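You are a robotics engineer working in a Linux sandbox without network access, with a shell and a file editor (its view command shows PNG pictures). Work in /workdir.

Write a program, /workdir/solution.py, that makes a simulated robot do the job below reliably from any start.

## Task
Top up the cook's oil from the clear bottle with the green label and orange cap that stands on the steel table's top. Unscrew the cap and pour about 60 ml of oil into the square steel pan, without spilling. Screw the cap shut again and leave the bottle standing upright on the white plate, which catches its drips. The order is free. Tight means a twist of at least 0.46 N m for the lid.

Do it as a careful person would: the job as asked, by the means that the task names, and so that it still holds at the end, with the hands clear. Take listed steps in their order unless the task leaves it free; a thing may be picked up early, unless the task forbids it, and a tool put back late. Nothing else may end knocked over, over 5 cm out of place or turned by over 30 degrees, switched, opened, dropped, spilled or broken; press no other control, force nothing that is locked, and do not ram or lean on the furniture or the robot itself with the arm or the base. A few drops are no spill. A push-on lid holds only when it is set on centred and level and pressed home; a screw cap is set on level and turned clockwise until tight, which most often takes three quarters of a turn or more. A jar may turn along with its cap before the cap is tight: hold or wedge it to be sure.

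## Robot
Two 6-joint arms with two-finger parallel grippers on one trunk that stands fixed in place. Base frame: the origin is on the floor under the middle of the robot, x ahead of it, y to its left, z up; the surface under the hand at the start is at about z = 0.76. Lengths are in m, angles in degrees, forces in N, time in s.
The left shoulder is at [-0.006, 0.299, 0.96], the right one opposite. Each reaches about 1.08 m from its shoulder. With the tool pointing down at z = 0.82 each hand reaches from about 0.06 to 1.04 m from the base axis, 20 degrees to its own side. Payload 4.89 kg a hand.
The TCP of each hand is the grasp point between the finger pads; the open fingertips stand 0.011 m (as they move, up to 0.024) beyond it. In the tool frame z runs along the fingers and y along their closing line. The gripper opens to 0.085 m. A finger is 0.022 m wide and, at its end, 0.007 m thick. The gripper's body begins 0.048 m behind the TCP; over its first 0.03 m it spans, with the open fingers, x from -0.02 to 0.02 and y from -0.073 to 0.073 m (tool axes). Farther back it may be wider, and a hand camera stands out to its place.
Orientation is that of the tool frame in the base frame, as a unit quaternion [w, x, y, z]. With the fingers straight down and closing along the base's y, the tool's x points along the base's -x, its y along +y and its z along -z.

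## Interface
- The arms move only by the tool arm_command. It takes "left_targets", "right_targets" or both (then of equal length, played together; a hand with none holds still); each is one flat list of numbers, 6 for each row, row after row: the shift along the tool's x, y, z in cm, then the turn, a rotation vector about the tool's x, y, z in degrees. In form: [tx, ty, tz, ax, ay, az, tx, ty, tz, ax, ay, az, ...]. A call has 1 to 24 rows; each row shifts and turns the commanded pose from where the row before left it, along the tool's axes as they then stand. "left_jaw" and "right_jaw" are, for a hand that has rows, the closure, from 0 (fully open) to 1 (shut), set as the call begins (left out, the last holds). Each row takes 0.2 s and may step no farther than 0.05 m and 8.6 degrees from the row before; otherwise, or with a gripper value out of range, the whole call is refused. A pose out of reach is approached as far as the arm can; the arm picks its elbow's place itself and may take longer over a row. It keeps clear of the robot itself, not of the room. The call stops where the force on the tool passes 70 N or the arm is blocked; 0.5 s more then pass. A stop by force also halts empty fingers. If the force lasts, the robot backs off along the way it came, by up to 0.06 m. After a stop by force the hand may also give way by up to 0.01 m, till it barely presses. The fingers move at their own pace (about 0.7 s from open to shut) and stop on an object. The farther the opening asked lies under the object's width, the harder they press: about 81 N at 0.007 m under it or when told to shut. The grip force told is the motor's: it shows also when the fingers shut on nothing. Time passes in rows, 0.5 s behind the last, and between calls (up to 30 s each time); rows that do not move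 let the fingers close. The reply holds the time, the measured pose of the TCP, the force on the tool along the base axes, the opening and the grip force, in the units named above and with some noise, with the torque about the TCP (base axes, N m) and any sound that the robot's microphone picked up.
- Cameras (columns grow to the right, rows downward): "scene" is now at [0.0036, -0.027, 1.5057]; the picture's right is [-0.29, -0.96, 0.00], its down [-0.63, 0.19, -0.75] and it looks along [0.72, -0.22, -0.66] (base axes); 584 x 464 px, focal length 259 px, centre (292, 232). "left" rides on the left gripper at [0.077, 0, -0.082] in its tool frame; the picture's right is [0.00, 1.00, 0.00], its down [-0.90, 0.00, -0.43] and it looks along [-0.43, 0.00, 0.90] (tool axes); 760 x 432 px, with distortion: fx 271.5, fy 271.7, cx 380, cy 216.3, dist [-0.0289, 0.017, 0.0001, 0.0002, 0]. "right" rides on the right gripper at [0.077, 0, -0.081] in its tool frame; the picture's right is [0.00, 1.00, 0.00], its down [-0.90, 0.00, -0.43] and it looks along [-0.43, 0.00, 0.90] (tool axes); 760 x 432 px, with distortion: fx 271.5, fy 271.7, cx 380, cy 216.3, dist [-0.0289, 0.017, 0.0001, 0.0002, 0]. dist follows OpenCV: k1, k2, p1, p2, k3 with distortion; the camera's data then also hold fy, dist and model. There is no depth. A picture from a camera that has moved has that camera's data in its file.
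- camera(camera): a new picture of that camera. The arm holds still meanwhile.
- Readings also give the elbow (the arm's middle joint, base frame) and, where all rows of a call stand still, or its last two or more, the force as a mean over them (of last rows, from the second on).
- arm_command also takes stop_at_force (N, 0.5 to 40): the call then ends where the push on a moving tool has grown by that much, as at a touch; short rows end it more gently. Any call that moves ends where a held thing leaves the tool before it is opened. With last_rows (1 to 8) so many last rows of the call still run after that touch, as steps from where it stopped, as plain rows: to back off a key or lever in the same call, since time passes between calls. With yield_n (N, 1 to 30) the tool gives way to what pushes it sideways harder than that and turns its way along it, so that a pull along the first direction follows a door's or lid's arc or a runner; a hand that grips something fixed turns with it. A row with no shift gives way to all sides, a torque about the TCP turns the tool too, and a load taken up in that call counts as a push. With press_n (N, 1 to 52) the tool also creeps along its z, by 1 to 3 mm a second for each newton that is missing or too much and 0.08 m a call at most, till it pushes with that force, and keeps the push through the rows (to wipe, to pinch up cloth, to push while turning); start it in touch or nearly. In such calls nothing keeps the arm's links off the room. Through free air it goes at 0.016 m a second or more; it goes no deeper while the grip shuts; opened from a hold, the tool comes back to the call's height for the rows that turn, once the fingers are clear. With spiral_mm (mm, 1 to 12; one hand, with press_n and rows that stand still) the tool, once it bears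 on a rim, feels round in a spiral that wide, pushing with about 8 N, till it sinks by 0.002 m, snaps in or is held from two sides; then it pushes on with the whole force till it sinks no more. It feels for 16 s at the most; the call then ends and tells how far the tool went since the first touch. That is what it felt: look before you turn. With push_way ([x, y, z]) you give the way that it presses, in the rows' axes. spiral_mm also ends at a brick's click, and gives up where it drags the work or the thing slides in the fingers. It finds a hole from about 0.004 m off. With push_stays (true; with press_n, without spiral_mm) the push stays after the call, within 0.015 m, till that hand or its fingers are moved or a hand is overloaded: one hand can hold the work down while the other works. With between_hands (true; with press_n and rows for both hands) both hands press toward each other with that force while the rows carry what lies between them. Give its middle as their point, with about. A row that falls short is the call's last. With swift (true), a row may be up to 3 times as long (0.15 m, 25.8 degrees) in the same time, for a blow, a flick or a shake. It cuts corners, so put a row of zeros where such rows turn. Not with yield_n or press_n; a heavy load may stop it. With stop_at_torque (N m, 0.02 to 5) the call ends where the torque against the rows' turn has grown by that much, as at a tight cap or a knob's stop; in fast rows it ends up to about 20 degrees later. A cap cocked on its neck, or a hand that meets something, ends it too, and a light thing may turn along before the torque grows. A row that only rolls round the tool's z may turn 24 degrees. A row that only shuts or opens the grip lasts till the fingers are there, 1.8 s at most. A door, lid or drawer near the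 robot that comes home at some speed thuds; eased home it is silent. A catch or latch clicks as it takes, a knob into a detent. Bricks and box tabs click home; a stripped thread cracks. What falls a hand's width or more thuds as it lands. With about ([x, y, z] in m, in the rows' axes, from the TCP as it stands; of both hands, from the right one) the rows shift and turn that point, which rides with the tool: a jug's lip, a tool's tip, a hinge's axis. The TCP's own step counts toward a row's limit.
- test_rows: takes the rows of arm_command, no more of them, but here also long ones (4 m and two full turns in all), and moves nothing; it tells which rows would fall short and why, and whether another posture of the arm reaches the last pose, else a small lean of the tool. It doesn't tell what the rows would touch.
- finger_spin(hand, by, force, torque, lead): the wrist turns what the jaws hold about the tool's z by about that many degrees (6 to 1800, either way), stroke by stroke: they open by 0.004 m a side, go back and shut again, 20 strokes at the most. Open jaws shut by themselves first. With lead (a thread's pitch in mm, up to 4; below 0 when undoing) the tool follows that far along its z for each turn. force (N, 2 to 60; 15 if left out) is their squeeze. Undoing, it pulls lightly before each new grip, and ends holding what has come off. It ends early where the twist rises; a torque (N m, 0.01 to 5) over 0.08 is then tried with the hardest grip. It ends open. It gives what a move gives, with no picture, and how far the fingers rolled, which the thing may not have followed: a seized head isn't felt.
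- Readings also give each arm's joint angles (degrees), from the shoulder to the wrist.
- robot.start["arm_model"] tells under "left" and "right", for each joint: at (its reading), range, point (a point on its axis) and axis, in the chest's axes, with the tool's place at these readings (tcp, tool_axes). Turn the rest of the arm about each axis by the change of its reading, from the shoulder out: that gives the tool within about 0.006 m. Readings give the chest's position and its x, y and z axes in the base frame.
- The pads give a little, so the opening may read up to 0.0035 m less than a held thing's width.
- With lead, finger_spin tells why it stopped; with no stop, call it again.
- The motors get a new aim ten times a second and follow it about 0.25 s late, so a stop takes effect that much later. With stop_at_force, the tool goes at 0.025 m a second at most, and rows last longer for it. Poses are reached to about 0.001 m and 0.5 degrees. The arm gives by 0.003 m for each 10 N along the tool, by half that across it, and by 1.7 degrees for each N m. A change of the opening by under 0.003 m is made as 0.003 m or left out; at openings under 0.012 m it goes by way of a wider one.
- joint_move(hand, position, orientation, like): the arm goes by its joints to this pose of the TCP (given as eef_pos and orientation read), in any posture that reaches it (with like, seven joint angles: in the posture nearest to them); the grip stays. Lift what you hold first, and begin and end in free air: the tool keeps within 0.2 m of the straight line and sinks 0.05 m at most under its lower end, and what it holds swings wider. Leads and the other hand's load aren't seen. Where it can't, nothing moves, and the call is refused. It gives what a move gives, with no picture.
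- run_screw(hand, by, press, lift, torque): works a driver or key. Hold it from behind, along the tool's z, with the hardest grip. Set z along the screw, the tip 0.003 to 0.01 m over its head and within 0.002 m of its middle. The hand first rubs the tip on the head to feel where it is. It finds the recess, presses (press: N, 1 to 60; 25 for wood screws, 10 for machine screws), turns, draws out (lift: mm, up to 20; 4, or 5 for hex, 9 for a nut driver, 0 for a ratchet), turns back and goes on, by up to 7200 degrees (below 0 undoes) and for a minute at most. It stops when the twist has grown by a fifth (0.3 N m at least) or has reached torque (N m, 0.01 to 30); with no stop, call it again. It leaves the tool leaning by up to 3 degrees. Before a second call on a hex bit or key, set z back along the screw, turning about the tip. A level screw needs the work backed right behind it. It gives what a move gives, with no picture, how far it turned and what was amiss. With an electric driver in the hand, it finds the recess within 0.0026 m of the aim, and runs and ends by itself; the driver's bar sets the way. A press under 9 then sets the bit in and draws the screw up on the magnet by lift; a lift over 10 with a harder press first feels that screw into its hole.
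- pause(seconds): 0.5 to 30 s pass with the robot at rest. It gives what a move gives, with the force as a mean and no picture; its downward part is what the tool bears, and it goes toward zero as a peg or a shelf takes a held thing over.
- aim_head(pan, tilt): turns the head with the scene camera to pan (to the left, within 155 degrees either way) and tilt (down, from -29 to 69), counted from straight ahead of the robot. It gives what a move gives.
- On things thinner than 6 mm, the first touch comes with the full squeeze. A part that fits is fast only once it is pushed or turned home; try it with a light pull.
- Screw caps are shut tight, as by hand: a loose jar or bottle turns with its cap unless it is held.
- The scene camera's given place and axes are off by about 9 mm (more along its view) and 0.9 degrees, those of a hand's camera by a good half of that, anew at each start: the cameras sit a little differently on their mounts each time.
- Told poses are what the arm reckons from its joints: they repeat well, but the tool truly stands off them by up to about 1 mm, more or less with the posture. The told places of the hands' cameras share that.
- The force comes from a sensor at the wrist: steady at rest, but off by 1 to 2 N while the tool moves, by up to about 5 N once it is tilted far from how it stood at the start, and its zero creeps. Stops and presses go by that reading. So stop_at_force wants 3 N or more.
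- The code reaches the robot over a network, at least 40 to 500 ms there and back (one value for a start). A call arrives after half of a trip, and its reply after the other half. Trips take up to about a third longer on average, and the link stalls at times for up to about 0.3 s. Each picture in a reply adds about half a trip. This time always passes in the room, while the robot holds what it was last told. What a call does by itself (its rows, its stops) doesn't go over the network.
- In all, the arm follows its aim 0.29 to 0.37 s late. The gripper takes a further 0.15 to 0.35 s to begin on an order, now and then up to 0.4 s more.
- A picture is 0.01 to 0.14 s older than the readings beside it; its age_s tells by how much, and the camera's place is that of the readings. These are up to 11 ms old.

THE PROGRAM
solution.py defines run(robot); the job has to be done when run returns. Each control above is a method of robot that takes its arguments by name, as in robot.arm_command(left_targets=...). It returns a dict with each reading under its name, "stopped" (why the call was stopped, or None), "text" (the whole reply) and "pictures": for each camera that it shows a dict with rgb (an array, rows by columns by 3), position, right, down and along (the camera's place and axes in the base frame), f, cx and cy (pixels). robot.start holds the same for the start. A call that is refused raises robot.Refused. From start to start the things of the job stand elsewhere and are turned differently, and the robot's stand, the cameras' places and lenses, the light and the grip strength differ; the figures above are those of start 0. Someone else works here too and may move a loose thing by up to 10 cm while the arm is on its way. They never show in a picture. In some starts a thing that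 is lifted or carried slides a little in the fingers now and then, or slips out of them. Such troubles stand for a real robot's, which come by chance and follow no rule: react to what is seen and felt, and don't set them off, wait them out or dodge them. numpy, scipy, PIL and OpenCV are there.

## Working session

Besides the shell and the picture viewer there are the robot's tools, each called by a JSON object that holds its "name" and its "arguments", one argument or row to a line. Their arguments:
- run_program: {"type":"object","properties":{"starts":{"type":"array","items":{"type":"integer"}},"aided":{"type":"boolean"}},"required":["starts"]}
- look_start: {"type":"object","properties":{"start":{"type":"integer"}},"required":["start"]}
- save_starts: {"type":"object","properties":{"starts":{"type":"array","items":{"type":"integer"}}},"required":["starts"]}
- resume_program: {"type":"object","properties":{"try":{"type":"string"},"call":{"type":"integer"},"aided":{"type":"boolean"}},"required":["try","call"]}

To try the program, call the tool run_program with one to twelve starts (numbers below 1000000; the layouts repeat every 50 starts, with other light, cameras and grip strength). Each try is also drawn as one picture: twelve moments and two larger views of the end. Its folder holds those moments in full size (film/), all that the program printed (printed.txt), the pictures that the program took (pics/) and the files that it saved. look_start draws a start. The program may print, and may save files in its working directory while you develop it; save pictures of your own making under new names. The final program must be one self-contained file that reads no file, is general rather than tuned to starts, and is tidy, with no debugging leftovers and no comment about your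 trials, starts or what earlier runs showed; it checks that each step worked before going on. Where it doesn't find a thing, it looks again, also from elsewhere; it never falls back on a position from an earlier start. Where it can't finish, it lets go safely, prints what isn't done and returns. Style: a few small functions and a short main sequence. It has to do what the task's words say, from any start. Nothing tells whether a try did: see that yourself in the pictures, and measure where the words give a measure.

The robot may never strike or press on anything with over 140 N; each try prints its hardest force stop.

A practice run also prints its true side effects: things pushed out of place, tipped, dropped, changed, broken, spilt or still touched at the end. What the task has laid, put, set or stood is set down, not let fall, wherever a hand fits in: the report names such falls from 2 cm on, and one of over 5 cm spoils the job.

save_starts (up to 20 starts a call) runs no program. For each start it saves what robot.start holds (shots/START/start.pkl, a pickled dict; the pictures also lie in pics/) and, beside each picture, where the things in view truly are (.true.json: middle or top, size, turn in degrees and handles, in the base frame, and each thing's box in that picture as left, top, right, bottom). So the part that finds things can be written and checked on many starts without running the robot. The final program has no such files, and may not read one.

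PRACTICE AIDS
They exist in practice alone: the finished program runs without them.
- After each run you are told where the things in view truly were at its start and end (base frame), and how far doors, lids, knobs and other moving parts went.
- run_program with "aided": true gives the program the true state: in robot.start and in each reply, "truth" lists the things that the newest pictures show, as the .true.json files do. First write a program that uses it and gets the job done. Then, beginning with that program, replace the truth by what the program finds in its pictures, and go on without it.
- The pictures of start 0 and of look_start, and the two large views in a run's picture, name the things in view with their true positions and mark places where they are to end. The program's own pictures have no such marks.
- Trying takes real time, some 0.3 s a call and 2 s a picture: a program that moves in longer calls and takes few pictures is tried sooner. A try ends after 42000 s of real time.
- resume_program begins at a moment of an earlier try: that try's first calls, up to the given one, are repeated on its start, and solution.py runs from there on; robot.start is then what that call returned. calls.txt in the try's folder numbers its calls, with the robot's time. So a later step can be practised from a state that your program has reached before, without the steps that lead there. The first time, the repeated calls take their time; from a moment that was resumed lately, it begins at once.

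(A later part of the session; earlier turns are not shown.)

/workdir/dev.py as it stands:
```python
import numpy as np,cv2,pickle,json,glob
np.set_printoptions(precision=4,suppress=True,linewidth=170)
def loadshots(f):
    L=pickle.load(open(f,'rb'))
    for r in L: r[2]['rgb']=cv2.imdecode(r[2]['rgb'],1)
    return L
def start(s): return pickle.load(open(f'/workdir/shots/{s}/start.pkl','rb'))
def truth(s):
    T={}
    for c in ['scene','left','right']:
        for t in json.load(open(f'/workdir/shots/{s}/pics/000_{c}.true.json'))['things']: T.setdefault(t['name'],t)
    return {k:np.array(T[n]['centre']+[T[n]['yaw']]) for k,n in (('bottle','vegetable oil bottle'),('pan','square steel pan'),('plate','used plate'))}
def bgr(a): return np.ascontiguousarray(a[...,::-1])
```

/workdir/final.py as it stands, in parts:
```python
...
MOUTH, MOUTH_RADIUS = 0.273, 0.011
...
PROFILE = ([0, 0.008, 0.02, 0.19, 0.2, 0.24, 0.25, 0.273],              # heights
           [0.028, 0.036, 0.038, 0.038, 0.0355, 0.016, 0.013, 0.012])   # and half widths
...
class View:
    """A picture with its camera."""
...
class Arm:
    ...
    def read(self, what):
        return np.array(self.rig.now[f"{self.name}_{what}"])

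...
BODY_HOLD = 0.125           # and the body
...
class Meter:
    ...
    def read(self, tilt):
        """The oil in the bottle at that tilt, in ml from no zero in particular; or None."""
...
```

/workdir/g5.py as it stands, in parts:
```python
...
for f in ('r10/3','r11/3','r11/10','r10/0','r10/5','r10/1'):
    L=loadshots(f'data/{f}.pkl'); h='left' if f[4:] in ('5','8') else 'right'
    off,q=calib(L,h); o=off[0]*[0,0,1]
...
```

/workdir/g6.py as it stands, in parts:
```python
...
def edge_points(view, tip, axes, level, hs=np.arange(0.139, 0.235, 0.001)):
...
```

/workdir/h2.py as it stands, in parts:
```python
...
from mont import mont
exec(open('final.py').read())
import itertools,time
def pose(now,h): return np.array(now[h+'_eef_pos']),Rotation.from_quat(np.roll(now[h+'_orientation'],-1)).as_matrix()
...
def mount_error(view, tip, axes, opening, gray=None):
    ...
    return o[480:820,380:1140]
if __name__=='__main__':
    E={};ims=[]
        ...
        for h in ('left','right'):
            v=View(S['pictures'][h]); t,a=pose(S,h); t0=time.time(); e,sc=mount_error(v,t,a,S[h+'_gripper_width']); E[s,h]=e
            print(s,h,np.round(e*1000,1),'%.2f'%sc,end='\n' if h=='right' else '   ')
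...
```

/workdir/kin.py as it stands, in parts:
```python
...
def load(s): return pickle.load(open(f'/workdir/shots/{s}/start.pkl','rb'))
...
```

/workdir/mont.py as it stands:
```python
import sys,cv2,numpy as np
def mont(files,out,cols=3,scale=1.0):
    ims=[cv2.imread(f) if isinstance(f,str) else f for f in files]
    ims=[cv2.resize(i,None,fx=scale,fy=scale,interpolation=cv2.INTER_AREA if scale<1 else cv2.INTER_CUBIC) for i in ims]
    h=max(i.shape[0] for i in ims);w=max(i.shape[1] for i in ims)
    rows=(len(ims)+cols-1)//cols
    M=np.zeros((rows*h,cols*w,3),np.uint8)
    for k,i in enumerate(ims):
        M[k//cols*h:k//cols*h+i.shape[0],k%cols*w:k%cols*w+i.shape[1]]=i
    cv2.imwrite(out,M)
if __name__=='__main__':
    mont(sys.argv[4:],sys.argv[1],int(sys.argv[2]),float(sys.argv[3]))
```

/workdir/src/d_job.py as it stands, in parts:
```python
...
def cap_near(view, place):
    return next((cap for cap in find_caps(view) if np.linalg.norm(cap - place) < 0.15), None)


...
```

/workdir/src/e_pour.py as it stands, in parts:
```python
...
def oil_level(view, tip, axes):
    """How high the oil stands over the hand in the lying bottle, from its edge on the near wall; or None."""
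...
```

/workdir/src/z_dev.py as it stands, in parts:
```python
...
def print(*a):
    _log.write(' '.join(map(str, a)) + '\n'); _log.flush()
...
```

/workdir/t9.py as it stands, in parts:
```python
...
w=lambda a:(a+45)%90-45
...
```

View /workdir/v/m.png

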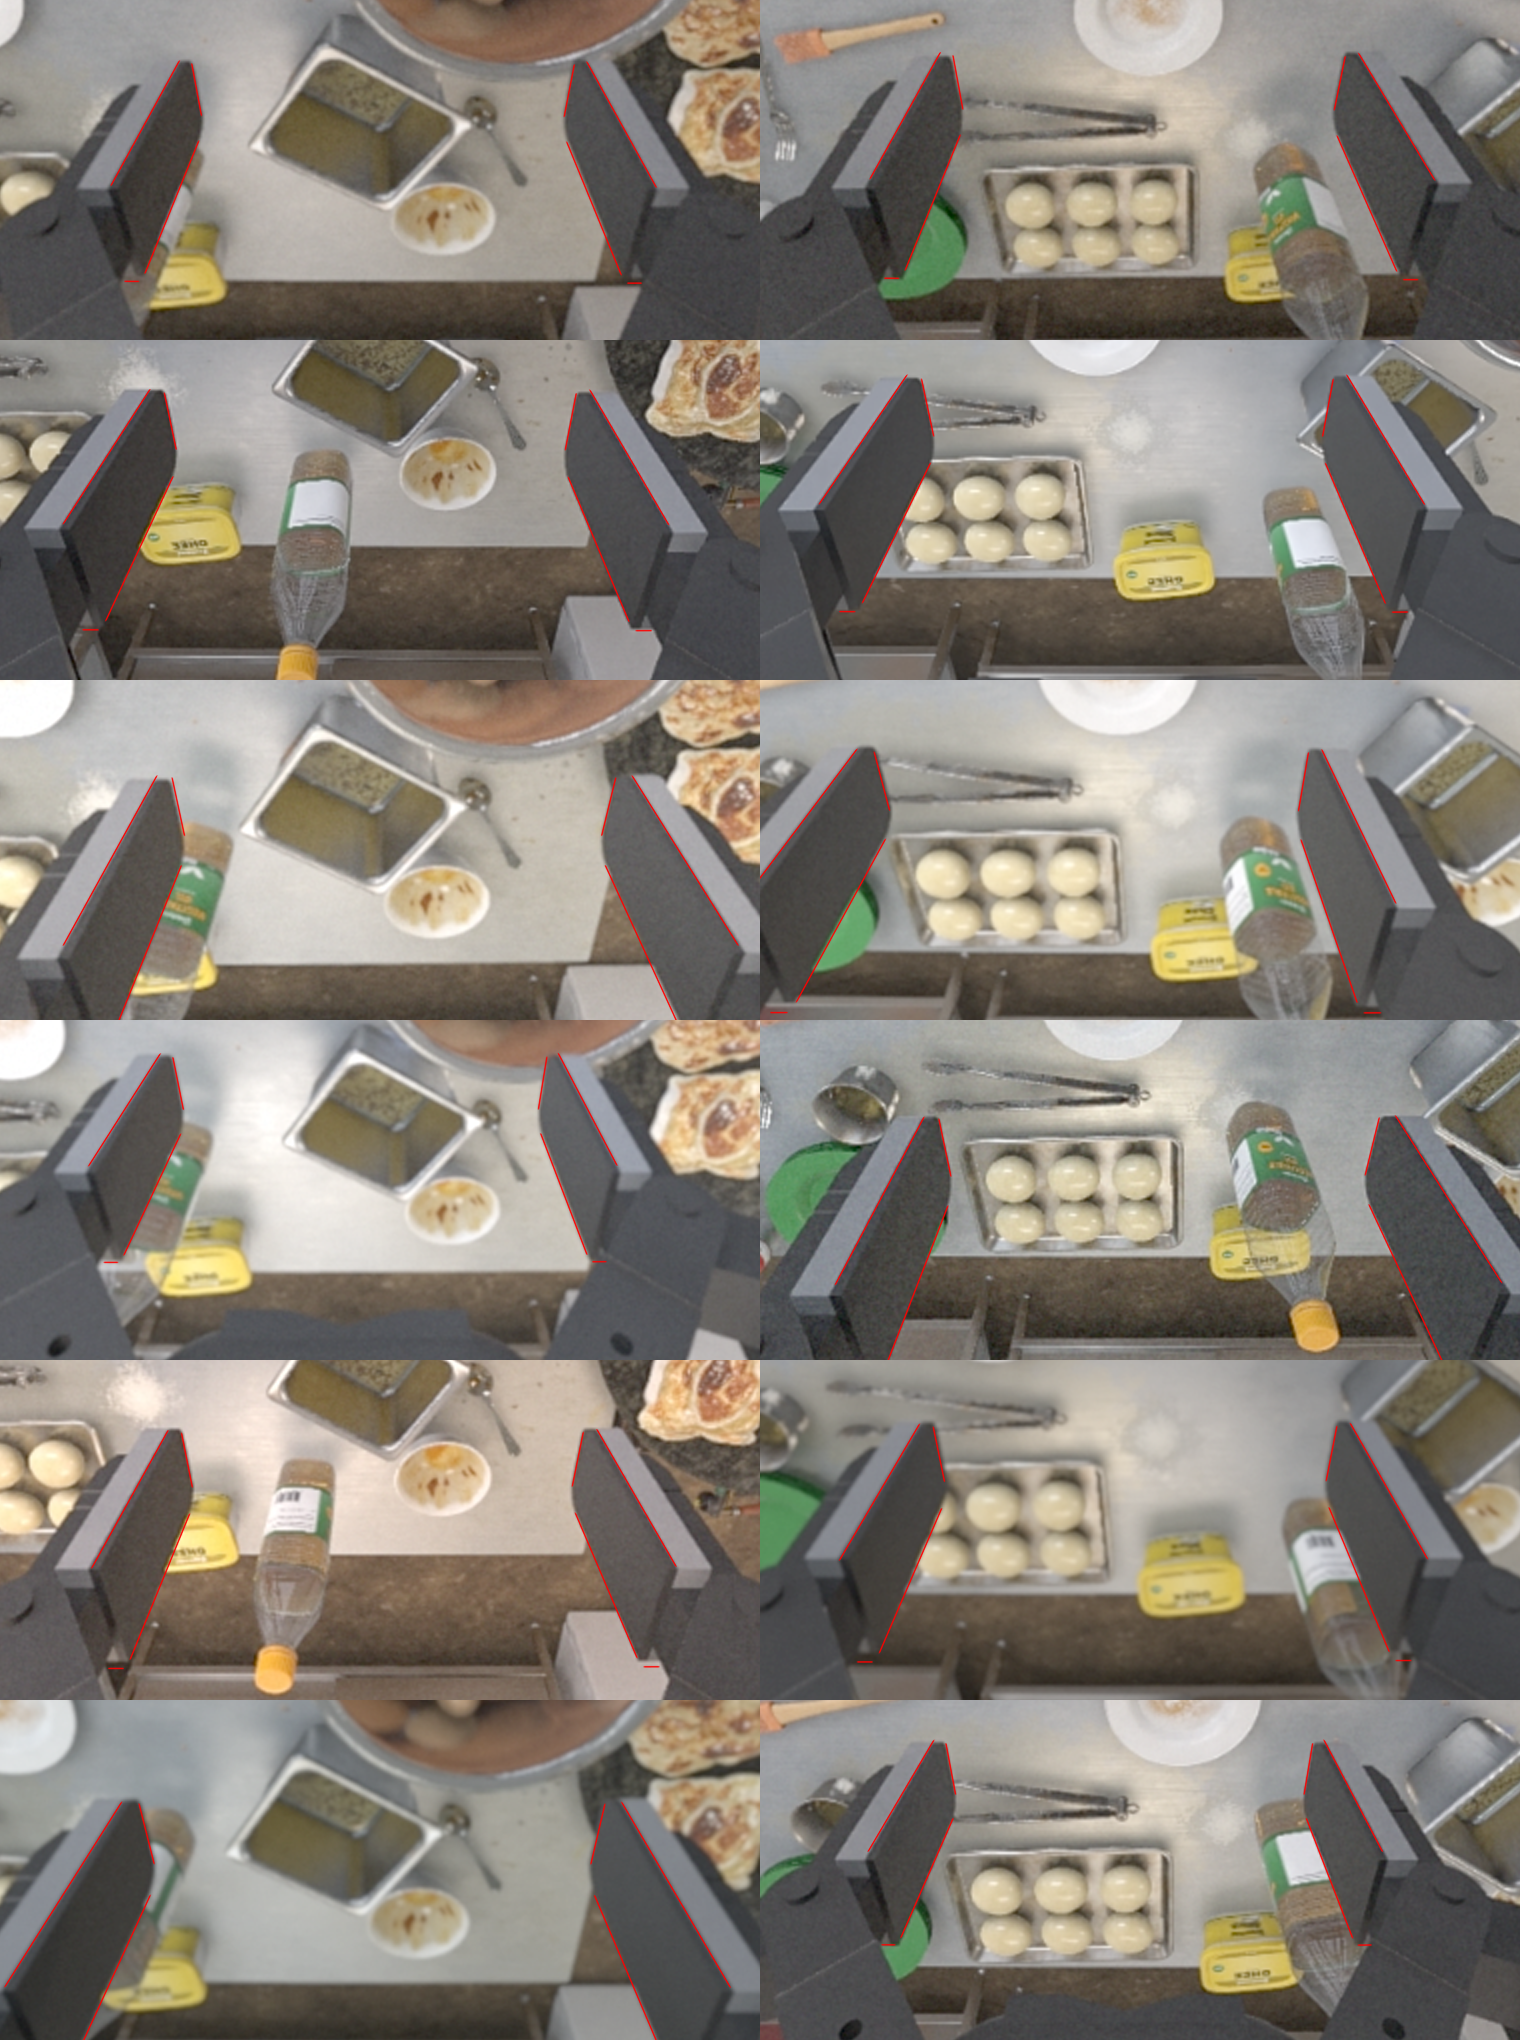

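```bash
cd /workdir; cat > g7.py <<'E'
from h2 import *
import os,sys
RUNS=[('r11/5',204),('r11/10',255),('r11/3',285),('r10/0',66),('r10/1',68),('r10/3',73),('r10/5',56),('r10/8',83),('r12/2',90),('r12/4',0),('r12/6',44),('r12/7',68),('r12/9',72),('r12/11',74),('r12/13',57)]
def mount(L,h):
    X=[x for x in L if x[1]==h and x[4][h+'_gripper_width']>0.084][:3]
    V=[View(x[2]) for x in X]; P=[pose(x[4],h) for x in X]
    gray=np.mean([np.log(v.rgb.mean(axis=2,dtype=np.float32)+10) for v in V],axis=0)
    e,sc=mount_error(V[0],*P[0],X[0][4][h+'_gripper_width'],gray)
    return (V[0].position-P[0][0])@P[0][1]+e, V[0].axes@P[0][1], e, sc
def mounted(x,h,m):
    v=View(x[2]); t,a=pose(x[4],h); v.position=t+a@m[0]; v.axes=m[1]@a.T; return v,t,a
from g6 import edge_points
if __name__=='__main__':
  out=[]
  for f,true in RUNS:
    L=loadshots(f'data/{f}.pkl'); h='left' if f[4:] in ('5','8') else 'right'
    m=mount(L,h); R=[]
    for x in L:
        if not x[0].startswith(('gauge','read<')): continue
        v,t,a=mounted(x,h,m)
        if a[2,0]>0.3: continue
        got=[]; print=lambda s:got.append(s)
        import h2; h2.print=print
        lv=h2.oil_level(v,t,a); w=got[0].split(); lv=float(w[1])/1000; con=float(w[3])
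        P=edge_points(v,t,a,lv); Q=P[(P[:,2]>0.05)&(P[:,0]<0.2)&(P[:,0]>0.141)]
        c=least_squares(lambda c:(Q[:,1]-c[0]-c[1]*(Q[:,0]-0.173))*1000,[lv,0],loss='cauchy',f_scale=0.15).x if len(Q)>10 else (np.nan,np.nan)
        b=[t_ for t_ in x[3] if 'bottle' in t_['name']]
        rel=(b[0]['centre']-t)@a if b else np.full(3,np.nan)
        R.append((np.degrees(np.arccos(a[2,0])),np.degrees(a[2,2]),lv*1000,con,c[0]*1000,np.degrees(c[1]),x[4]['t'],*rel*1000,P,x[0]))
    out.append((f,true,m[2],m[3],R))
  pickle.dump(out,open('data/lv2.pkl','wb'))
E
python3 g7.py; python3 - <<'E'
import pickle,numpy as np
for f,true,e,sc,R in pickle.load(open('/workdir/data/lv2.pkl','rb')):
    print(f,true,np.round(e*1000,1),'%.2f'%sc,'rel',np.round(np.nanmean([r[7:10] for r in R],axis=0),1))
    last=None;s=''
    if len(R)>32: R=R[:21]+R[-3:]
    for r in R:
        s+=(f' {r[4]:.1f}' if last==r[0] else f' | {r[0]:.1f} {r[4]:.1f}/{r[5]:.1f}°'+('?' if r[3]<0.12 else '')); last=r[0]
    print('   ',s)
E
```

```text
r11/5 204 [-3.   0.4  1.4] 0.83 rel [10.1 -0.2  2.7]
     | 78.1 12.3/1.8° 12.3 12.3 | 79.0 12.1/1.5° 12.1 12.1 | 79.8 12.3/1.4° 12.3 12.3 | 81.3 12.1/1.0° 12.0 12.0 11.4 11.4 | 81.2 11.1/1.3° 11.0 11.0 11.0 10.9 | 82.4 10.6/1.0° 9.9 | 85.8 2.5/0.9° 2.3 1.6
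r11/10 255 [ 1.8  3.4 -6.8] 0.75 rel [12.2  0.8  1. ]
     | 78.7 13.3/1.4° 13.3 13.3 | 79.3 13.2/1.2° 13.2 13.2 | 80.4 13.2/1.2° 13.2 13.2 | 81.7 12.5/1.1° 11.6 11.3 10.7 10.4 | 81.5 10.6/1.2° 10.4 10.4 10.4 10.4 | 83.0 9.8/0.9° 8.9 | 86.2 0.7/0.7° -0.2 -0.1
r11/3 285 [-2.2  0.2  6.2] 0.72 rel [11.3  0.   1.5]
     | 82.6 3.8/0.7° 3.8 3.8 | 83.5 3.8/0.9° | 83.5 4.0/1.1° | 83.5 3.9/1.1° | 84.5 3.7/1.0° | 84.6 3.5/0.9° 3.3 | 85.7 2.4/0.6° 1.5 0.5 0.2 -0.4 | 85.2 -0.2/0.6° -0.4 -0.6 -0.4 -0.5 | 86.9 -0.7/1.2° | 87.0 -1.3/0.2° | 90.3 -9.6/-0.1° -9.7 -9.8
r10/0 66 [-5.6 -0.6  0.4] 0.82 rel [9.2 0.2 1.7]
     | 74.0 17.0/2.7° | 77.4 15.9/1.9° | 78.2 15.6/1.8° | 79.2 15.7/1.4° | 79.5 15.3/1.7° | 80.6 14.6/1.0° | 81.3 13.0/1.3° 12.7 12.0 | 77.6 12.2/2.0°
r10/1 68 [ 5.  -4.6  1. ] 0.76 rel [12.   0.2  1.6]
     | 73.8 14.5/1.9° | 77.7 13.9/1.0° | 78.3 13.9/0.9° | 79.0 13.6/0.8° | 80.1 13.6/0.5° 13.5 | 80.6 13.3/0.3° | 81.6 12.1/0.4° 11.7 11.0 | 82.1 10.7/0.6° 10.1 | 77.4 10.2/1.3°
r10/3 73 [-2.3  0.2  6.6] 0.73 rel [12.  -0.1  5.5]
     | 73.9 7.3/4.9°? | 80.8 4.4/1.6°? | 83.3 4.5/2.3° | 83.8 4.2/1.8° | 84.7 3.8/1.5° 3.6 3.5 | 85.6 2.3/1.4° 2.0 | 86.5 0.8/0.8° | 75.1 4.3/4.8°? | 82.7 1.6/2.3°?
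r10/5 56 [-3.   0.4  1.4] 0.83 rel [10.1 -0.1  3.3]
     | 74.1 12.5/2.5° | 77.9 11.6/1.8° | 79.2 11.7/1.8° | 79.9 11.9/1.7° | 80.5 11.5/1.4° | 81.3 11.5/1.4° | 82.1 10.9/1.4° 10.7 10.5 | 83.5 8.9/1.3° | 78.0 9.0/1.7°
r10/8 83 [ 2.8  3.2 -3. ] 0.82 rel [11.4 -0.2  2.7]
     | 73.9 15.7/2.4° | 76.6 15.1/1.7° 15.1 | 77.9 14.8/1.6° | 78.6 14.8/1.6° | 79.4 14.4/1.4° | 80.2 14.2/1.4° | 81.2 13.2/1.3° 12.4 12.3 | 81.7 11.4/1.2° 11.2 | 82.4 10.2/1.3° | 76.1 10.3/2.4°
r12/2 90 [ 1.5 -2.5 -3.8] 0.74 rel [8.1 0.  1.1]
     | 75.9 12.1/1.3° | 77.2 11.7/1.1° | 77.4 11.7/1.2° | 78.7 11.8/0.6° | 79.0 11.6/0.9° | 80.0 11.6/0.5° | 81.1 11.6/0.3° | 81.4 11.4/0.2° | 82.5 10.6/0.0° 9.7 9.1 8.7 | 78.1 9.0/1.2° | 79.2 8.9/0.9° | 80.1 8.7/0.6° | 80.8 8.9/0.6° | 82.4 8.6/0.4° 8.6 | 82.8 8.5/0.3° | 83.6 7.8/0.1° | 78.3 6.6/0.3° | 79.3 6.5/0.1° | 79.9 7.1/0.9° | 80.8 7.0/0.8°
r12/4 0 [-4.2  2.5 -1.4] 0.80 rel [11.5 -0.2  1.2]
     | 76.4 4.8/2.4°? | 76.7 4.6/1.5°? | 77.6 4.7/1.0°?
r12/6 44 [-2.2  9.7  6. ] 0.79 rel [11.6  0.2  1.8]
     | 75.8 7.7/1.3°? | 77.0 7.7/1.5°? | 77.5 6.1/1.6° | 78.5 6.1/1.1° | 79.2 6.6/1.8° 6.5 6.6 | 79.6 6.4/1.2° | 80.1 6.6/1.4° | 80.9 6.7/1.0° | 81.4 6.5/0.9° 6.5 | 82.1 6.5/0.9° | 83.0 6.5/1.0° 6.6 | 83.2 6.3/1.1° 6.2 | 83.5 6.1/0.9° | 84.0 6.2/0.6° | 84.9 5.1/0.9° 4.9 4.2 | 76.1 3.6/1.7°? | 76.9 2.5/1.2°? | 77.7 2.6/0.9°?
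r12/7 68 [ 3.  -3.2 -2.5] 0.77 rel [12.2 -0.   2.8]
     | 76.2 10.5/1.4° | 76.5 10.8/1.4° | 77.8 10.8/1.2° | 78.3 11.1/1.4° | 79.1 10.8/1.2° | 80.1 11.0/1.0° | 81.0 10.5/0.8° | 81.4 10.9/0.8° | 82.4 10.2/1.0° | 83.2 9.1/1.1° 8.4 8.2 8.2 | 83.4 7.3/0.8° | 79.1 7.5/1.4° | 80.1 7.0/1.4° | 80.9 7.2/1.1° | 81.3 7.1/1.0°
r12/9 72 [-1.4 -6.4  3.5] 0.80 rel [ 4.8 -0.1  1.2]
     | 76.2 8.5/1.9° | 76.7 9.0/1.6° | 77.6 9.1/1.3° | 78.4 8.8/0.8° | 79.3 8.7/1.4° | 79.9 8.8/1.1° | 81.3 9.1/0.6° 8.9 | 82.1 9.0/0.5° | 83.5 7.4/0.4° 6.8 6.3 6.1 5.9 | 79.3 5.1/1.5° | 80.2 5.0/1.1° | 80.4 5.0/0.3° | 81.6 5.4/0.6°
r12/11 74 [ 1.4 -4.9 10.2] 0.80 rel [11.1  0.3  1.2]
     | 76.0 6.2/2.0°? | 76.8 6.4/1.8°? | 77.8 4.5/1.7° | 78.1 4.8/1.9° | 79.3 4.8/1.1° | 80.0 4.8/1.2° | 80.8 4.9/1.2° | 81.5 5.0/1.2° | 82.8 5.2/0.6° | 83.2 4.7/0.9° | 84.1 5.1/0.7° | 84.3 4.8/0.7° | 86.0 3.8/-0.0° | 86.2 2.8/0.1° 2.0 1.8 1.7 | 82.4 1.5/0.8° | 83.2 1.3/1.0° | 84.2 1.5/0.9° | 84.6 1.3/0.9°
r12/13 57 [-0.6  1.6  1.8] 0.76 rel [11.3 -0.2  3.1]
     | 76.5 19.6/0.8° 19.6 | 77.6 19.0/1.2° | 78.6 18.4/0.6° | 79.3 17.6/0.8° 17.2 16.7 | 76.2 17.9/1.3° | 76.8 17.4/1.0° | 77.7 17.3/1.1° | 79.3 16.7/0.7° 16.6 | 79.4 16.2/1.0° | 76.0 16.8/1.5° | 76.9 17.0/1.3° | 77.5 16.5/1.1° | 79.8 15.7/1.1° 15.6 | 80.0 15.1/0.6° | 76.0 16.0/1.4° | 76.7 15.7/1.4° | 77.5 15.7/1.0°
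```

```bash
cd /workdir; cat > g8.py <<'E'
import pickle,numpy as np
from scipy.optimize import least_squares
exec(open('final.py').read())
D=pickle.load(open('data/lv2.pkl','rb'))
sets=[]
for f,true,e,sc,R in D:
    if f in ('r12/4','r10/3','r12/6'): continue
    R=[r for r in R if r[3]>0.12]; l0=np.median([r[2] for r in R[:4]]); onset=86.4-0.4*l0
    pre=[]
    for r in R:
        if r[0]>onset-0.7: break
        if r[0]>onset-6.5 and (not pre or pre[-1][0]!=r[0]): pre.append((r[0],r[2],r[7]))
    n={'r11/5':1,'r11/10':1,'r11/3':1,'r12/13':3}.get(f,4 if f.startswith('r12') else 1)
    sets.append((f,true,np.array(pre),np.array([(r[0],r[2],r[7]) for r in R[-n:]])))
height, y, z = np.meshgrid(np.arange(0.001, MOUTH, 0.002), *2 * [np.arange(-0.043, 0.044, 0.002)], indexing="ij")
def geo(ins):
    H,Y=height[ins]-BODY_HOLD,y[ins]
    return lambda A:np.array([np.clip((l/1000-H*np.cos(np.radians(t))-Y*np.sin(np.radians(t)))/0.002+0.5,0,1).sum()*0.008 for t,l,_ in A])
def report(name,V):
    print(name); E=[]
    for f,true,pre,post in sets:
        a,b=V(pre),V(post); E.append(a.mean()-b.mean()-true)
        print(f'   {f:7} {true:4} err {E[-1]:5.1f} drift {np.polyfit(pre[:,0],a,1)[0]:5.1f} V {a.mean():.0f} l {pre[:,1].mean():.1f}',np.round(a-a.mean()))
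report('real',geo(np.abs(y)**3.2+np.abs(z)**3.2<np.interp(height,*PROFILE)**3.2))
report('cyl',geo((np.hypot(y,z)<0.0405)&(height<0.25)))
def poly(c): return lambda A:c[0]*A[:,1]-c[1]*A[:,1]**2+(A[:,0]-80)*c[2]*(A[:,1]-c[3])
def res(c):
    V=poly(c); return np.concatenate([np.r_[(V(pre).mean()-V(post).mean()-true)*min(1,80/true)*(1.5 if len(post)>1 else 1),V(pre)-V(pre).mean()] for f,true,pre,post in sets])
c=least_squares(res,[21,0.135,0.5,9]).x; print(c); report('poly',poly(c))
E
python3 g8.py
```

```text
real
   r11/5    204 err  -8.9 drift  -0.5 V 798 l 12.2 [ 2. -3.  1.]
   r11/10   255 err -11.9 drift  -1.3 V 815 l 13.2 [ 0. -0.]
   r11/3    285 err -33.7 drift  -3.6 V 649 l 3.9 [ 3. -1.  0. -1.]
   r10/0     66 err  -8.8 drift  -1.0 V 854 l 16.0 [ 4. -1. -3.  0.]
   r10/1     68 err -13.0 drift  -2.2 V 822 l 13.7 [ 2.  3. -3. -2.]
   r10/5     56 err -14.2 drift  -0.2 V 788 l 11.6 [-1.  1.  4. -4.]
   r10/8     83 err -15.1 drift  -1.4 V 838 l 14.9 [ 4.  2. -1.  0. -5.]
   r12/2     90 err  -7.9 drift  -1.6 V 791 l 11.8 [ 4.  0.  0.  2. -3. -4.]
   r12/7     68 err  -5.5 drift  -0.8 V 775 l 10.8 [-3.  2.  1.  6.  0.  2. -8.]
   r12/9     72 err  -6.4 drift  -2.2 V 743 l 8.9 [ 6.  7. -0. -2. -3. -2. -6.]
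   r12/11    74 err  -5.8 drift  -2.3 V 673 l 4.9 [ 7.  3.  1.  1. -2. -1. -9.]
   r12/13    57 err  -6.8 drift  -2.7 V 900 l 19.3 [ 1. -1.]
cyl
   r11/5    204 err  -6.5 drift   2.7 V 870 l 12.2 [-1. -3.  4.]
   r11/10   255 err  -4.2 drift   1.7 V 888 l 13.2 [-1.  1.]
   r11/3    285 err -15.9 drift  -0.9 V 717 l 3.9 [ 1. -1.  1. -1.]
   r10/0     66 err  -4.2 drift   2.1 V 925 l 16.0 [-6. -0.  0.  6.]
   r10/1     68 err  -1.7 drift   0.4 V 895 l 13.7 [-1.  2. -2.  1.]
   r10/5     56 err  -4.2 drift   3.1 V 860 l 11.6 [-6.  0.  6. -1.]
   r10/8     83 err  -2.6 drift   1.8 V 908 l 14.9 [-7. -0.  2.  5.  1.]
   r12/2     90 err  -3.7 drift   1.8 V 858 l 11.8 [-4. -2. -2.  4.  1.  3.]
   r12/7     68 err  -5.2 drift   2.7 V 842 l 10.8 [-11.  -5.  -2.   6.   3.   9.  -0.]
   r12/9     72 err  -2.4 drift   1.2 V 809 l 8.9 [-3.  1. -4. -2. -1.  5.  3.]
   r12/11    74 err  -6.9 drift   1.2 V 736 l 4.9 [-4. -2. -2.  2.  1.  7. -2.]
   r12/13    57 err  -0.7 drift  -0.6 V 976 l 19.3 [ 0. -0.]
[19.81217544  0.06378022  0.28971297  5.74157091]
poly
   r11/5    204 err   2.1 drift   1.8 V 231 l 12.2 [-0. -3.  3.]
   r11/10   255 err   7.2 drift   0.7 V 249 l 13.2 [-0.  0.]
   r11/3    285 err  31.5 drift  -1.9 V 75 l 3.9 [ 1. -1.  1. -1.]
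   r10/0     66 err   0.6 drift  -1.5 V 293 l 16.0 [ 6. -2. -4.  0.]
   r10/1     68 err  -3.1 drift  -0.6 V 256 l 13.7 [ 1.  2. -3.  0.]
   r10/5     56 err  -5.7 drift   2.3 V 221 l 11.6 [-5.  0.  6. -1.]
   r10/8     83 err  -1.8 drift  -1.5 V 274 l 14.9 [ 5.  0. -1.  0. -4.]
   r12/2     90 err  -2.2 drift   0.3 V 221 l 11.8 [ 0. -2. -1.  3. -1.  1.]
   r12/7     68 err  -3.5 drift   1.5 V 204 l 10.8 [-8. -2. -1.  6.  2.  7. -2.]
   r12/9     72 err  -1.5 drift   0.3 V 170 l 8.9 [-0.  3. -3. -2. -2.  3.  1.]
   r12/11    74 err  -2.1 drift   0.2 V 96 l 4.9 [-1. -1. -1.  1.  0.  5. -4.]
   r12/13    57 err   3.6 drift  -5.0 V 347 l 19.3 [ 3. -3.]
```

```bash
cd /workdir; for s in 7 9; do echo == $s; grep -B7 -A3 "SLID left lid" data/r12/$s.txt | sed -E "s/\('el pan'[^)]*\) //; s/\(' plate'[^)]*\) ?//" | cut -c1-200; done; for s in 2 6 9; do echo == $s; grep -B5 -A1 "SLID right" data/r12/$s.txt | sed -E "s/\('el pan'[^)]*\) //; s/\(' plate'[^)]*\) ?//; s/\('lid.*//" | cut -c1-150; done; grep -h -E "^(set down|screw|seat|unscrew|ring \[)" data/r12/*.txt | cut -c1-150
```

```text
== 7
  #56 cam left sight_ring<unscrew<run [15] ('bottle', [0.601, -0.135, 0.897], -131.0, 0) ('lid', [0.589, -0.112, 1.086], -141.0, 1)
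ring 0.37929896
  #57 cam right pour<run [16] ('bottle', [0.601, -0.135, 0.897], -131.0, 0) ('lid', [0.589, -0.112, 1.086], -141.0, 1)
offset 0.003608930725166097
  #58 126.3 arm l pour<run [0.5892, -0.1124, 1.0996] F [-0.1, 0.1, 0.0] w 0.036 70.8  
  #59 128.7 arm l pour<run [0.6842, 0.1486, 1.1807] F [-0.4, -1.3, -0.2] w 0.036 70.2  
  #60 cam left pour<run [17] ('bottle', [0.601, -0.135, 0.897], -131.0, 0) ('lid', [0.687, 0.148, 1.171], 78.0, 19)
  SLID left lid [-0.0002 -0.      0.0139] [0.0006 0.0006 0.0101]
pan [ 0.5986 -0.1365] 30
  #61 131.3 arm r pour<run [0.5987, -0.137, 0.9491] F [-0.4, 3.1, -3.6] w 0.0715 27.1  
  #62 134.8 arm r pour<run [0.6985, -0.3095, 0.95] F [0.0, 3.4, -3.3] w 0.0715 27.7  
== 9
  #135 268.0 arm r jaw<grip_body<pour [0.4954, 0.0004, 0.8845] F [-3.2, 1.5, 1.8] w 0.068 34.2  
body 0.24 0.068 34.2
  #136 cam right pour<run [43] ('bottle', [0.499, 0.003, 0.897], 35.0, 0) ('lid', [0.535, 0.236, 1.168], -113.0, 20)
  #137 271.2 arm l screw_on<run [0.4965, 0.0002, 1.119] F [-0.3, 1.0, -0.5] w 0.036 59.1  
  #138 276.4 arm l screw_on<run [0.4964, 0.0005, 1.1189] F [0.0, -0.3, -0.2] w 0.036 59.1  
  #139 277.9 arm l sight_ring<screw_on<run [0.4829, 0.0216, 1.0986] F [-0.2, 0.6, -0.1] w 0.036 58.7  
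  #140 cam left sight_ring<screw_on<run [44] ('bottle', [0.499, 0.003, 0.897], 35.0, 0) ('lid', [0.483, 0.022, 1.09], 22.0, 1)
  SLID left lid [-0.0009 -0.0007  0.0139] [-0.0003 -0.0002  0.0086]
ring 0.28772342
ring [0.4997 0.0033] [0.5018 0.0054]
  #141 280.6 arm l screw_on<run [0.4989, 0.0025, 1.064] F [0.3, 1.0, 0.9] w 0.036 59.4  
== 2
  #62 cam left pour<run [18] ('bottle', [0.65, -0.085, 0.897], -45.0, 0) 
pan [ 0.6487 -0.086 ] 30
  #63 130.7 arm r pour<run [0.6494, -0.0854, 0.9494] F [1.7, -2.1, -7.8] w 0.0713 27.1  
  #64 133.9 arm r pour<run [0.7491, -0.2595, 0.9499] F [1.6, -2.5, -7.9] w 0.0708 26.2  
  #65 cam right pour<run [19] ('bottle', [0.75, -0.259, 0.958], -62.0, 0) 
  SLID right vegetable oil bottle [0.0125 0.0002 0.0016] [0.0081 0.     0.001 ]
  #66 cam left pour<run [20] ('bottle', [0.75, -0.259, 0.958], -62.0, 0) 
--
  #141 205.7 arm r pour<run [0.6495, -0.0857, 0.9505] F [1.8, -2.8, -6.8] w 0.0708 25.1  
  #142 209.3 arm r set_down<pour<run [0.6493, -0.0859, 0.9094] F [1.6, -2.7, -6.7] w 0.0708 25.4  
  #143 211.4 arm r set_down<pour<run [0.6494, -0.0858, 0.8947] F [1.4, -2.2, -4.3] w 0.0708 25.1 stopped in row 7 (right hand): the force on the tool 
set down 0.010200000000000098 stopped in row 7 (right hand): the force on the tool changed by as much as was asked; the commanded pose now lies on the
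  #144 cam right pour<run [47] ('bottle', [0.65, -0.085, 0.897], -49.0, 0) 
  SLID right vegetable oil bottle [0.0081 0.     0.001 ] [ 0.0023 -0.0001  0.001 ]
  #145 213.5 arm r jaw<pour<run [0.6494, -0.0858, 0.8947] F [1.4, -2.5, 0.3] w 0.0852 0.1  
== 6
  #136 cam right read<dose<pour [45] ('bottle', [0.708, -0.157, 0.953], -149.0, 78) 
   level -6.45 contrast 0.12 tilt 77.71
POURED 84.30000000000241 [ 82.8 108.   62.1]
  #137 192.0 arm r pour<run [0.7319, -0.2014, 0.9498] F [-2.5, 1.3, -2.8] w 0.0711 26.1  
  #138 cam right pour<run [46] ('bottle', [0.732, -0.201, 0.954], -146.0, 1) 
  SLID right vegetable oil bottle [ 0.0123 -0.0001  0.0025] [ 0.0042 -0.0003  0.0003]
  #139 195.5 arm r pour<run [0.6318, -0.0276, 0.9504] F [-2.1, 0.6, -3.1] w 0.0711 26.2  
== 9
  #65 cam left pour<run [19] ('bottle', [0.497, 0.001, 0.897], 32.0, 0) 
pan [0.4952 0.0006] 30
  #66 167.7 arm r pour<run [0.495, 0.0004, 0.9497] F [-3.1, 1.7, -6.5] w 0.0708 24.0  
  #67 171.0 arm r pour<run [0.5949, -0.1724, 0.95] F [-2.6, 3.1, -6.2] w 0.0708 23.9  
  #68 cam right pour<run [20] ('bottle', [0.596, -0.172, 0.954], 34.0, 0) 
  SLID right vegetable oil bottle [0.0122 0.0006 0.0018] [0.004  0.0002 0.0012]
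  #69 cam left pour<run [21] ('bottle', [0.596, -0.172, 0.955], 34.0, 0) 
--
  #123 cam right read<dose<pour [40] ('bottle', [0.574, -0.133, 0.951], 30.0, 82) 
   level 11.75 contrast 0.24 tilt 81.58
POURED 62.10000000000178 [59.4 63.9 67.5 57.6]
  #124 244.3 arm r pour<run [0.5954, -0.1726, 0.9505] F [-3.4, 2.6, -6.2] w 0.0708 24.4  
  #125 cam right pour<run [41] ('bottle', [0.596, -0.172, 0.95], 34.0, 1) 
  SLID right vegetable oil bottle [0.004  0.0002 0.0012] [-0.0005 -0.0002  0.0008]
  #126 248.3 arm r pour<run [0.4952, -0.0003, 0.9516] F [-2.9, 1.7, -5.4] w 0.0708 23.4  
set down 0.0007129969473373965 stopped in row 13 (right hand): the force on the tool changed by as much as was asked; the commanded pose now lies on t
unscrew it has come off its thread and is still held -380.0
set down 9.999999999998899e-05 stopped in row 10 (right hand): the force on the tool changed by as much as was asked; the commanded pose now lies on t
ring [ 0.6426 -0.0951] [ 0.6447 -0.093 ]
seat stopped in row 14 (left hand): the force on the tool changed by as much as was asked; the commanded pose now lies on the row's line, as far along
screw the twist at the wrist rose to the torque asked for 249.0 [-0.0004 -0.0001 -0.0078]
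set down 9.999999999998899e-05 stopped in row 13 (right hand): the force on the tool changed by as much as was asked; the commanded pose now lies on t
set down -8.700305266273745e-05 stopped in row 16 (left hand): the force on the tool changed by as much as was asked; the commanded pose now lies on t
unscrew it has come off its thread and is still held -340.0
set down -9.999999999998899e-05 stopped in row 10 (right hand): the force on the tool changed by as much as was asked; the commanded pose now lies on 
ring [0.5228 0.0032] [0.5231 0.0053]
seat stopped in row 14 (left hand): the force on the tool changed by as much as was asked; the commanded pose now lies on the row's line, as far along
screw the twist at the wrist rose to the torque asked for 248.0 [ 0.0005  0.0001 -0.0078]
set down 0.0 stopped in row 12 (right hand): the force on the tool changed by as much as was asked; the commanded pose now lies on the row's line, as 
set down 5.44294647653043e-05 stopped in row 16 (right hand): the force on the tool changed by as much as was asked; the commanded pose now lies on th
unscrew it has come off its thread and is still held -360.0
set down 0.010200000000000098 stopped in row 7 (right hand): the force on the tool changed by as much as was asked; the commanded pose now lies on the
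ring [ 0.6466 -0.0826] [ 0.6466 -0.0811]
seat stopped in row 7 (left hand): the force on the tool changed by as much as was asked; the commanded pose now lies on the row's line, as far along 
screw the twist at the wrist rose to the torque asked for 553.0 [-0.0003 -0.0006  0.0024]
set down 0.000500000000000167 stopped in row 12 (right hand): the force on the tool changed by as much as was asked; the commanded pose now lies on th
set down -8.700305266273745e-05 stopped in row 14 (left hand): the force on the tool changed by as much as was asked; the commanded pose now lies on t
unscrew it has come off its thread and is still held -390.0
set down -0.0003525966321444862 stopped in row 17 (right hand): the force on the tool changed by as much as was asked; the commanded pose now lies on 
unscrew it has come off its thread and is still held -380.0
set down 0.007699999999999929 stopped in row 8 (right hand): the force on the tool changed by as much as was asked; the commanded pose now lies on the
ring [ 0.6285 -0.0244] [ 0.6291 -0.0229]
seat stopped in row 14 (left hand): the force on the tool changed by as much as was asked; the commanded pose now lies on the row's line, as far along
screw the twist at the wrist rose to the torque asked for 256.0 [ 0.0003 -0.0013 -0.0109]
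set down 0.00019999999999997797 stopped in row 12 (right hand): the force on the tool changed by as much as was asked; the commanded pose now lies on 
set down -0.00014557053523467367 stopped in row 16 (right hand): the force on the tool changed by as much as was asked; the commanded pose now lies on
unscrew it has come off its thread and is still held -350.0
set down 0.0 stopped in row 12 (right hand): the force on the tool changed by as much as was asked; the commanded pose now lies on the row's line, as 
ring [ 0.5972 -0.1351] [ 0.5978 -0.1345]
seat stopped in row 14 (left hand): the force on the tool changed by as much as was asked; the commanded pose now lies on the row's line, as far along
screw the twist at the wrist rose to the torque asked for 553.0 [ 0.0007 -0.0011 -0.0138]
set down 0.00029999999999996696 stopped in row 12 (right hand): the force on the tool changed by as much as was asked; the commanded pose now lies on 
set down -0.0005870030526626824 stopped in row 14 (left hand): the force on the tool changed by as much as was asked; the commanded pose now lies on t
unscrew it has come off its thread and is still held -360.0
set down 0.012299999999999978 stopped in row 7 (right hand): the force on the tool changed by as much as was asked; the commanded pose now lies on the
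ring [0.4997 0.0033] [0.5018 0.0054]
seat stopped in row 14 (left hand): the force on the tool changed by as much as was asked; the commanded pose now lies on the row's line, as far along
screw the twist at the wrist rose to the torque asked for 248.0 [ 0.0005 -0.0008 -0.0118]
set down 0.000700000000000145 stopped in row 12 (right hand): the force on the tool changed by as much as was asked; the commanded pose now lies on th
```

```bash
cd /workdir; cat > h3.py <<'E'
from g7 import *
import builtins; P=builtins.print
ims=[]; A={}
for f,_ in RUNS[3:]+[('r12/12',0)]:
    L=loadshots(f'data/{f}.pkl'); M={h:mount(L,h) for h in ('left','right')}; s=''
    for x in L[:22]:
        if not x[0].startswith(('sight_cap','grip_cap')): continue
        h=x[1]; v,t,a=mounted(x,h,M[h]); b=[t_ for t_ in x[3] if 'bottle' in t_['name'] or t_['name']=='lid']
        if not b: continue
        c=np.array(b[-1]['centre'][:2]); got=cap_near(v,c); pitch=round(np.degrees(np.arcsin(-a[2,2])),-1)
        if got is None: s+=' None'; ims.append(bgr(v.rgb)); continue
        e=(got-c)*1000; d=np.array([a[0,2],a[1,2]]) if pitch<80 else -a[:2,0]; d/=np.linalg.norm(d)
        e=np.array([e@d,e@[-d[1],d[0]]])
        s+=f' {x[0][0]}{pitch:.0f}[{e[0]:.1f},{e[1]:.1f}]'; A.setdefault((x[0][0],pitch),[]).append(e)
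    P(f,s)
for k,v in sorted(A.items()): P(k,len(v),np.mean(v,0),np.std(v,0))
if ims: mont(ims[:2],'v/m.png',2,1)
E
python3 h3.py
```

```text
r10/0  g70[2.5,-0.7] s70[3.3,-0.6] s70[2.2,2.5] s70[2.0,-2.9] g90[2.1,0.8] s90[2.1,0.3] s90[2.4,1.4] s90[3.8,0.2]
r10/1  g30[5.8,-3.6] s30[31.4,-2.2] g20[8.9,-3.4] g30[5.8,-3.2] s30[12.9,-2.2] g90[2.3,-1.1] s90[2.6,-0.5] s90[2.1,1.0] s90[3.8,-0.1]
r10/3  g60[2.4,-3.5] s50[4.1,-1.6] g90[2.0,-1.8] s90[2.5,-1.6] s90[1.5,-1.6] s90[2.9,-0.8]
r10/5  g90[4.5,-0.3] s90[4.3,-0.3] s90[4.2,-0.8] s90[5.4,-0.0] g90[5.0,-0.2] s90[5.2,0.2] s90[5.1,-0.6] s90[3.7,-0.5]
r10/8  g90[2.6,1.5] s90[2.5,1.0] s90[2.4,0.9] s90[2.9,0.6] g90[3.9,1.0] s90[4.3,-0.1] s90[2.1,0.4] s90[3.8,1.2]
r12/2  g50[0.1,-4.1] s50[3.4,-0.3] g90[3.1,-0.3] s90[2.7,-0.4] s90[2.6,1.0] s90[4.0,0.4]
r12/4  g70[2.3,-0.4] s70[2.5,-0.1] s70[1.0,1.2] s70[1.8,-3.1] g90[2.8,-0.7] s90[2.9,-0.5] s90[1.3,0.2] s90[4.3,0.3]
r12/6  g40[2.5,0.8] s40[8.3,-0.4] g90[2.3,-1.2] s90[2.7,-1.7] s90[1.4,-0.9] s90[4.8,-1.0]
r12/7  g60[0.3,1.1] s50[3.6,0.8] g90[2.4,-1.1] s90[3.3,0.1] s90[1.1,0.1] s90[5.7,-1.6]
r12/9  g70[3.7,-3.2] s70[4.0,-2.4] s70[3.0,1.4] s70[1.8,-3.8] g90[4.5,-2.3] s90[3.9,-2.2] s90[2.1,-1.8] s90[5.0,-0.2]
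r12/11  g70[1.6,-1.4] s70[2.4,-0.7] s70[1.3,1.7] s70[1.6,-2.8] g90[2.2,-0.8] s90[2.7,-0.7] s90[0.7,-0.9] s90[2.8,0.4]
r12/13  g70[4.0,-0.4] s70[3.4,-0.2] s70[0.8,1.6] s70[2.1,-4.2] g90[3.5,-0.3] s90[3.4,-0.9] s90[1.9,0.4] s90[5.5,0.7]
r12/12  g70[1.3,-1.4] s70[1.5,-0.1] s70[1.0,2.0] None g70[2.1,-0.0] s70[1.4,-0.2] s70[0.8,2.2] None
('g', np.float64(20.0)) 1 [ 8.9473 -3.3675] [0. 0.]
('g', np.float64(30.0)) 2 [ 5.7619 -3.4387] [0.0095 0.193 ]
('g', np.float64(40.0)) 1 [2.4907 0.7837] [0. 0.]
('g', np.float64(50.0)) 1 [ 0.0668 -4.0691] [0. 0.]
('g', np.float64(60.0)) 2 [ 1.325  -1.2127] [1.0256 2.2783]
('g', np.float64(70.0)) 7 [ 2.5113 -1.0713] [0.946  0.9883]
('g', np.float64(90.0)) 14 [ 3.0809 -0.4959] [0.9766 1.0143]
('s', np.float64(30.0)) 2 [22.1518 -2.208 ] [9.2842 0.0142]
('s', np.float64(40.0)) 1 [ 8.2868 -0.3545] [0. 0.]
('s', np.float64(50.0)) 3 [ 3.731  -0.3723] [0.3    0.9969]
('s', np.float64(70.0)) 19 [ 2.0001 -0.4474] [0.8972 2.1013]
('s', np.float64(90.0)) 42 [ 3.1966 -0.2084] [1.2716 0.8806]
```

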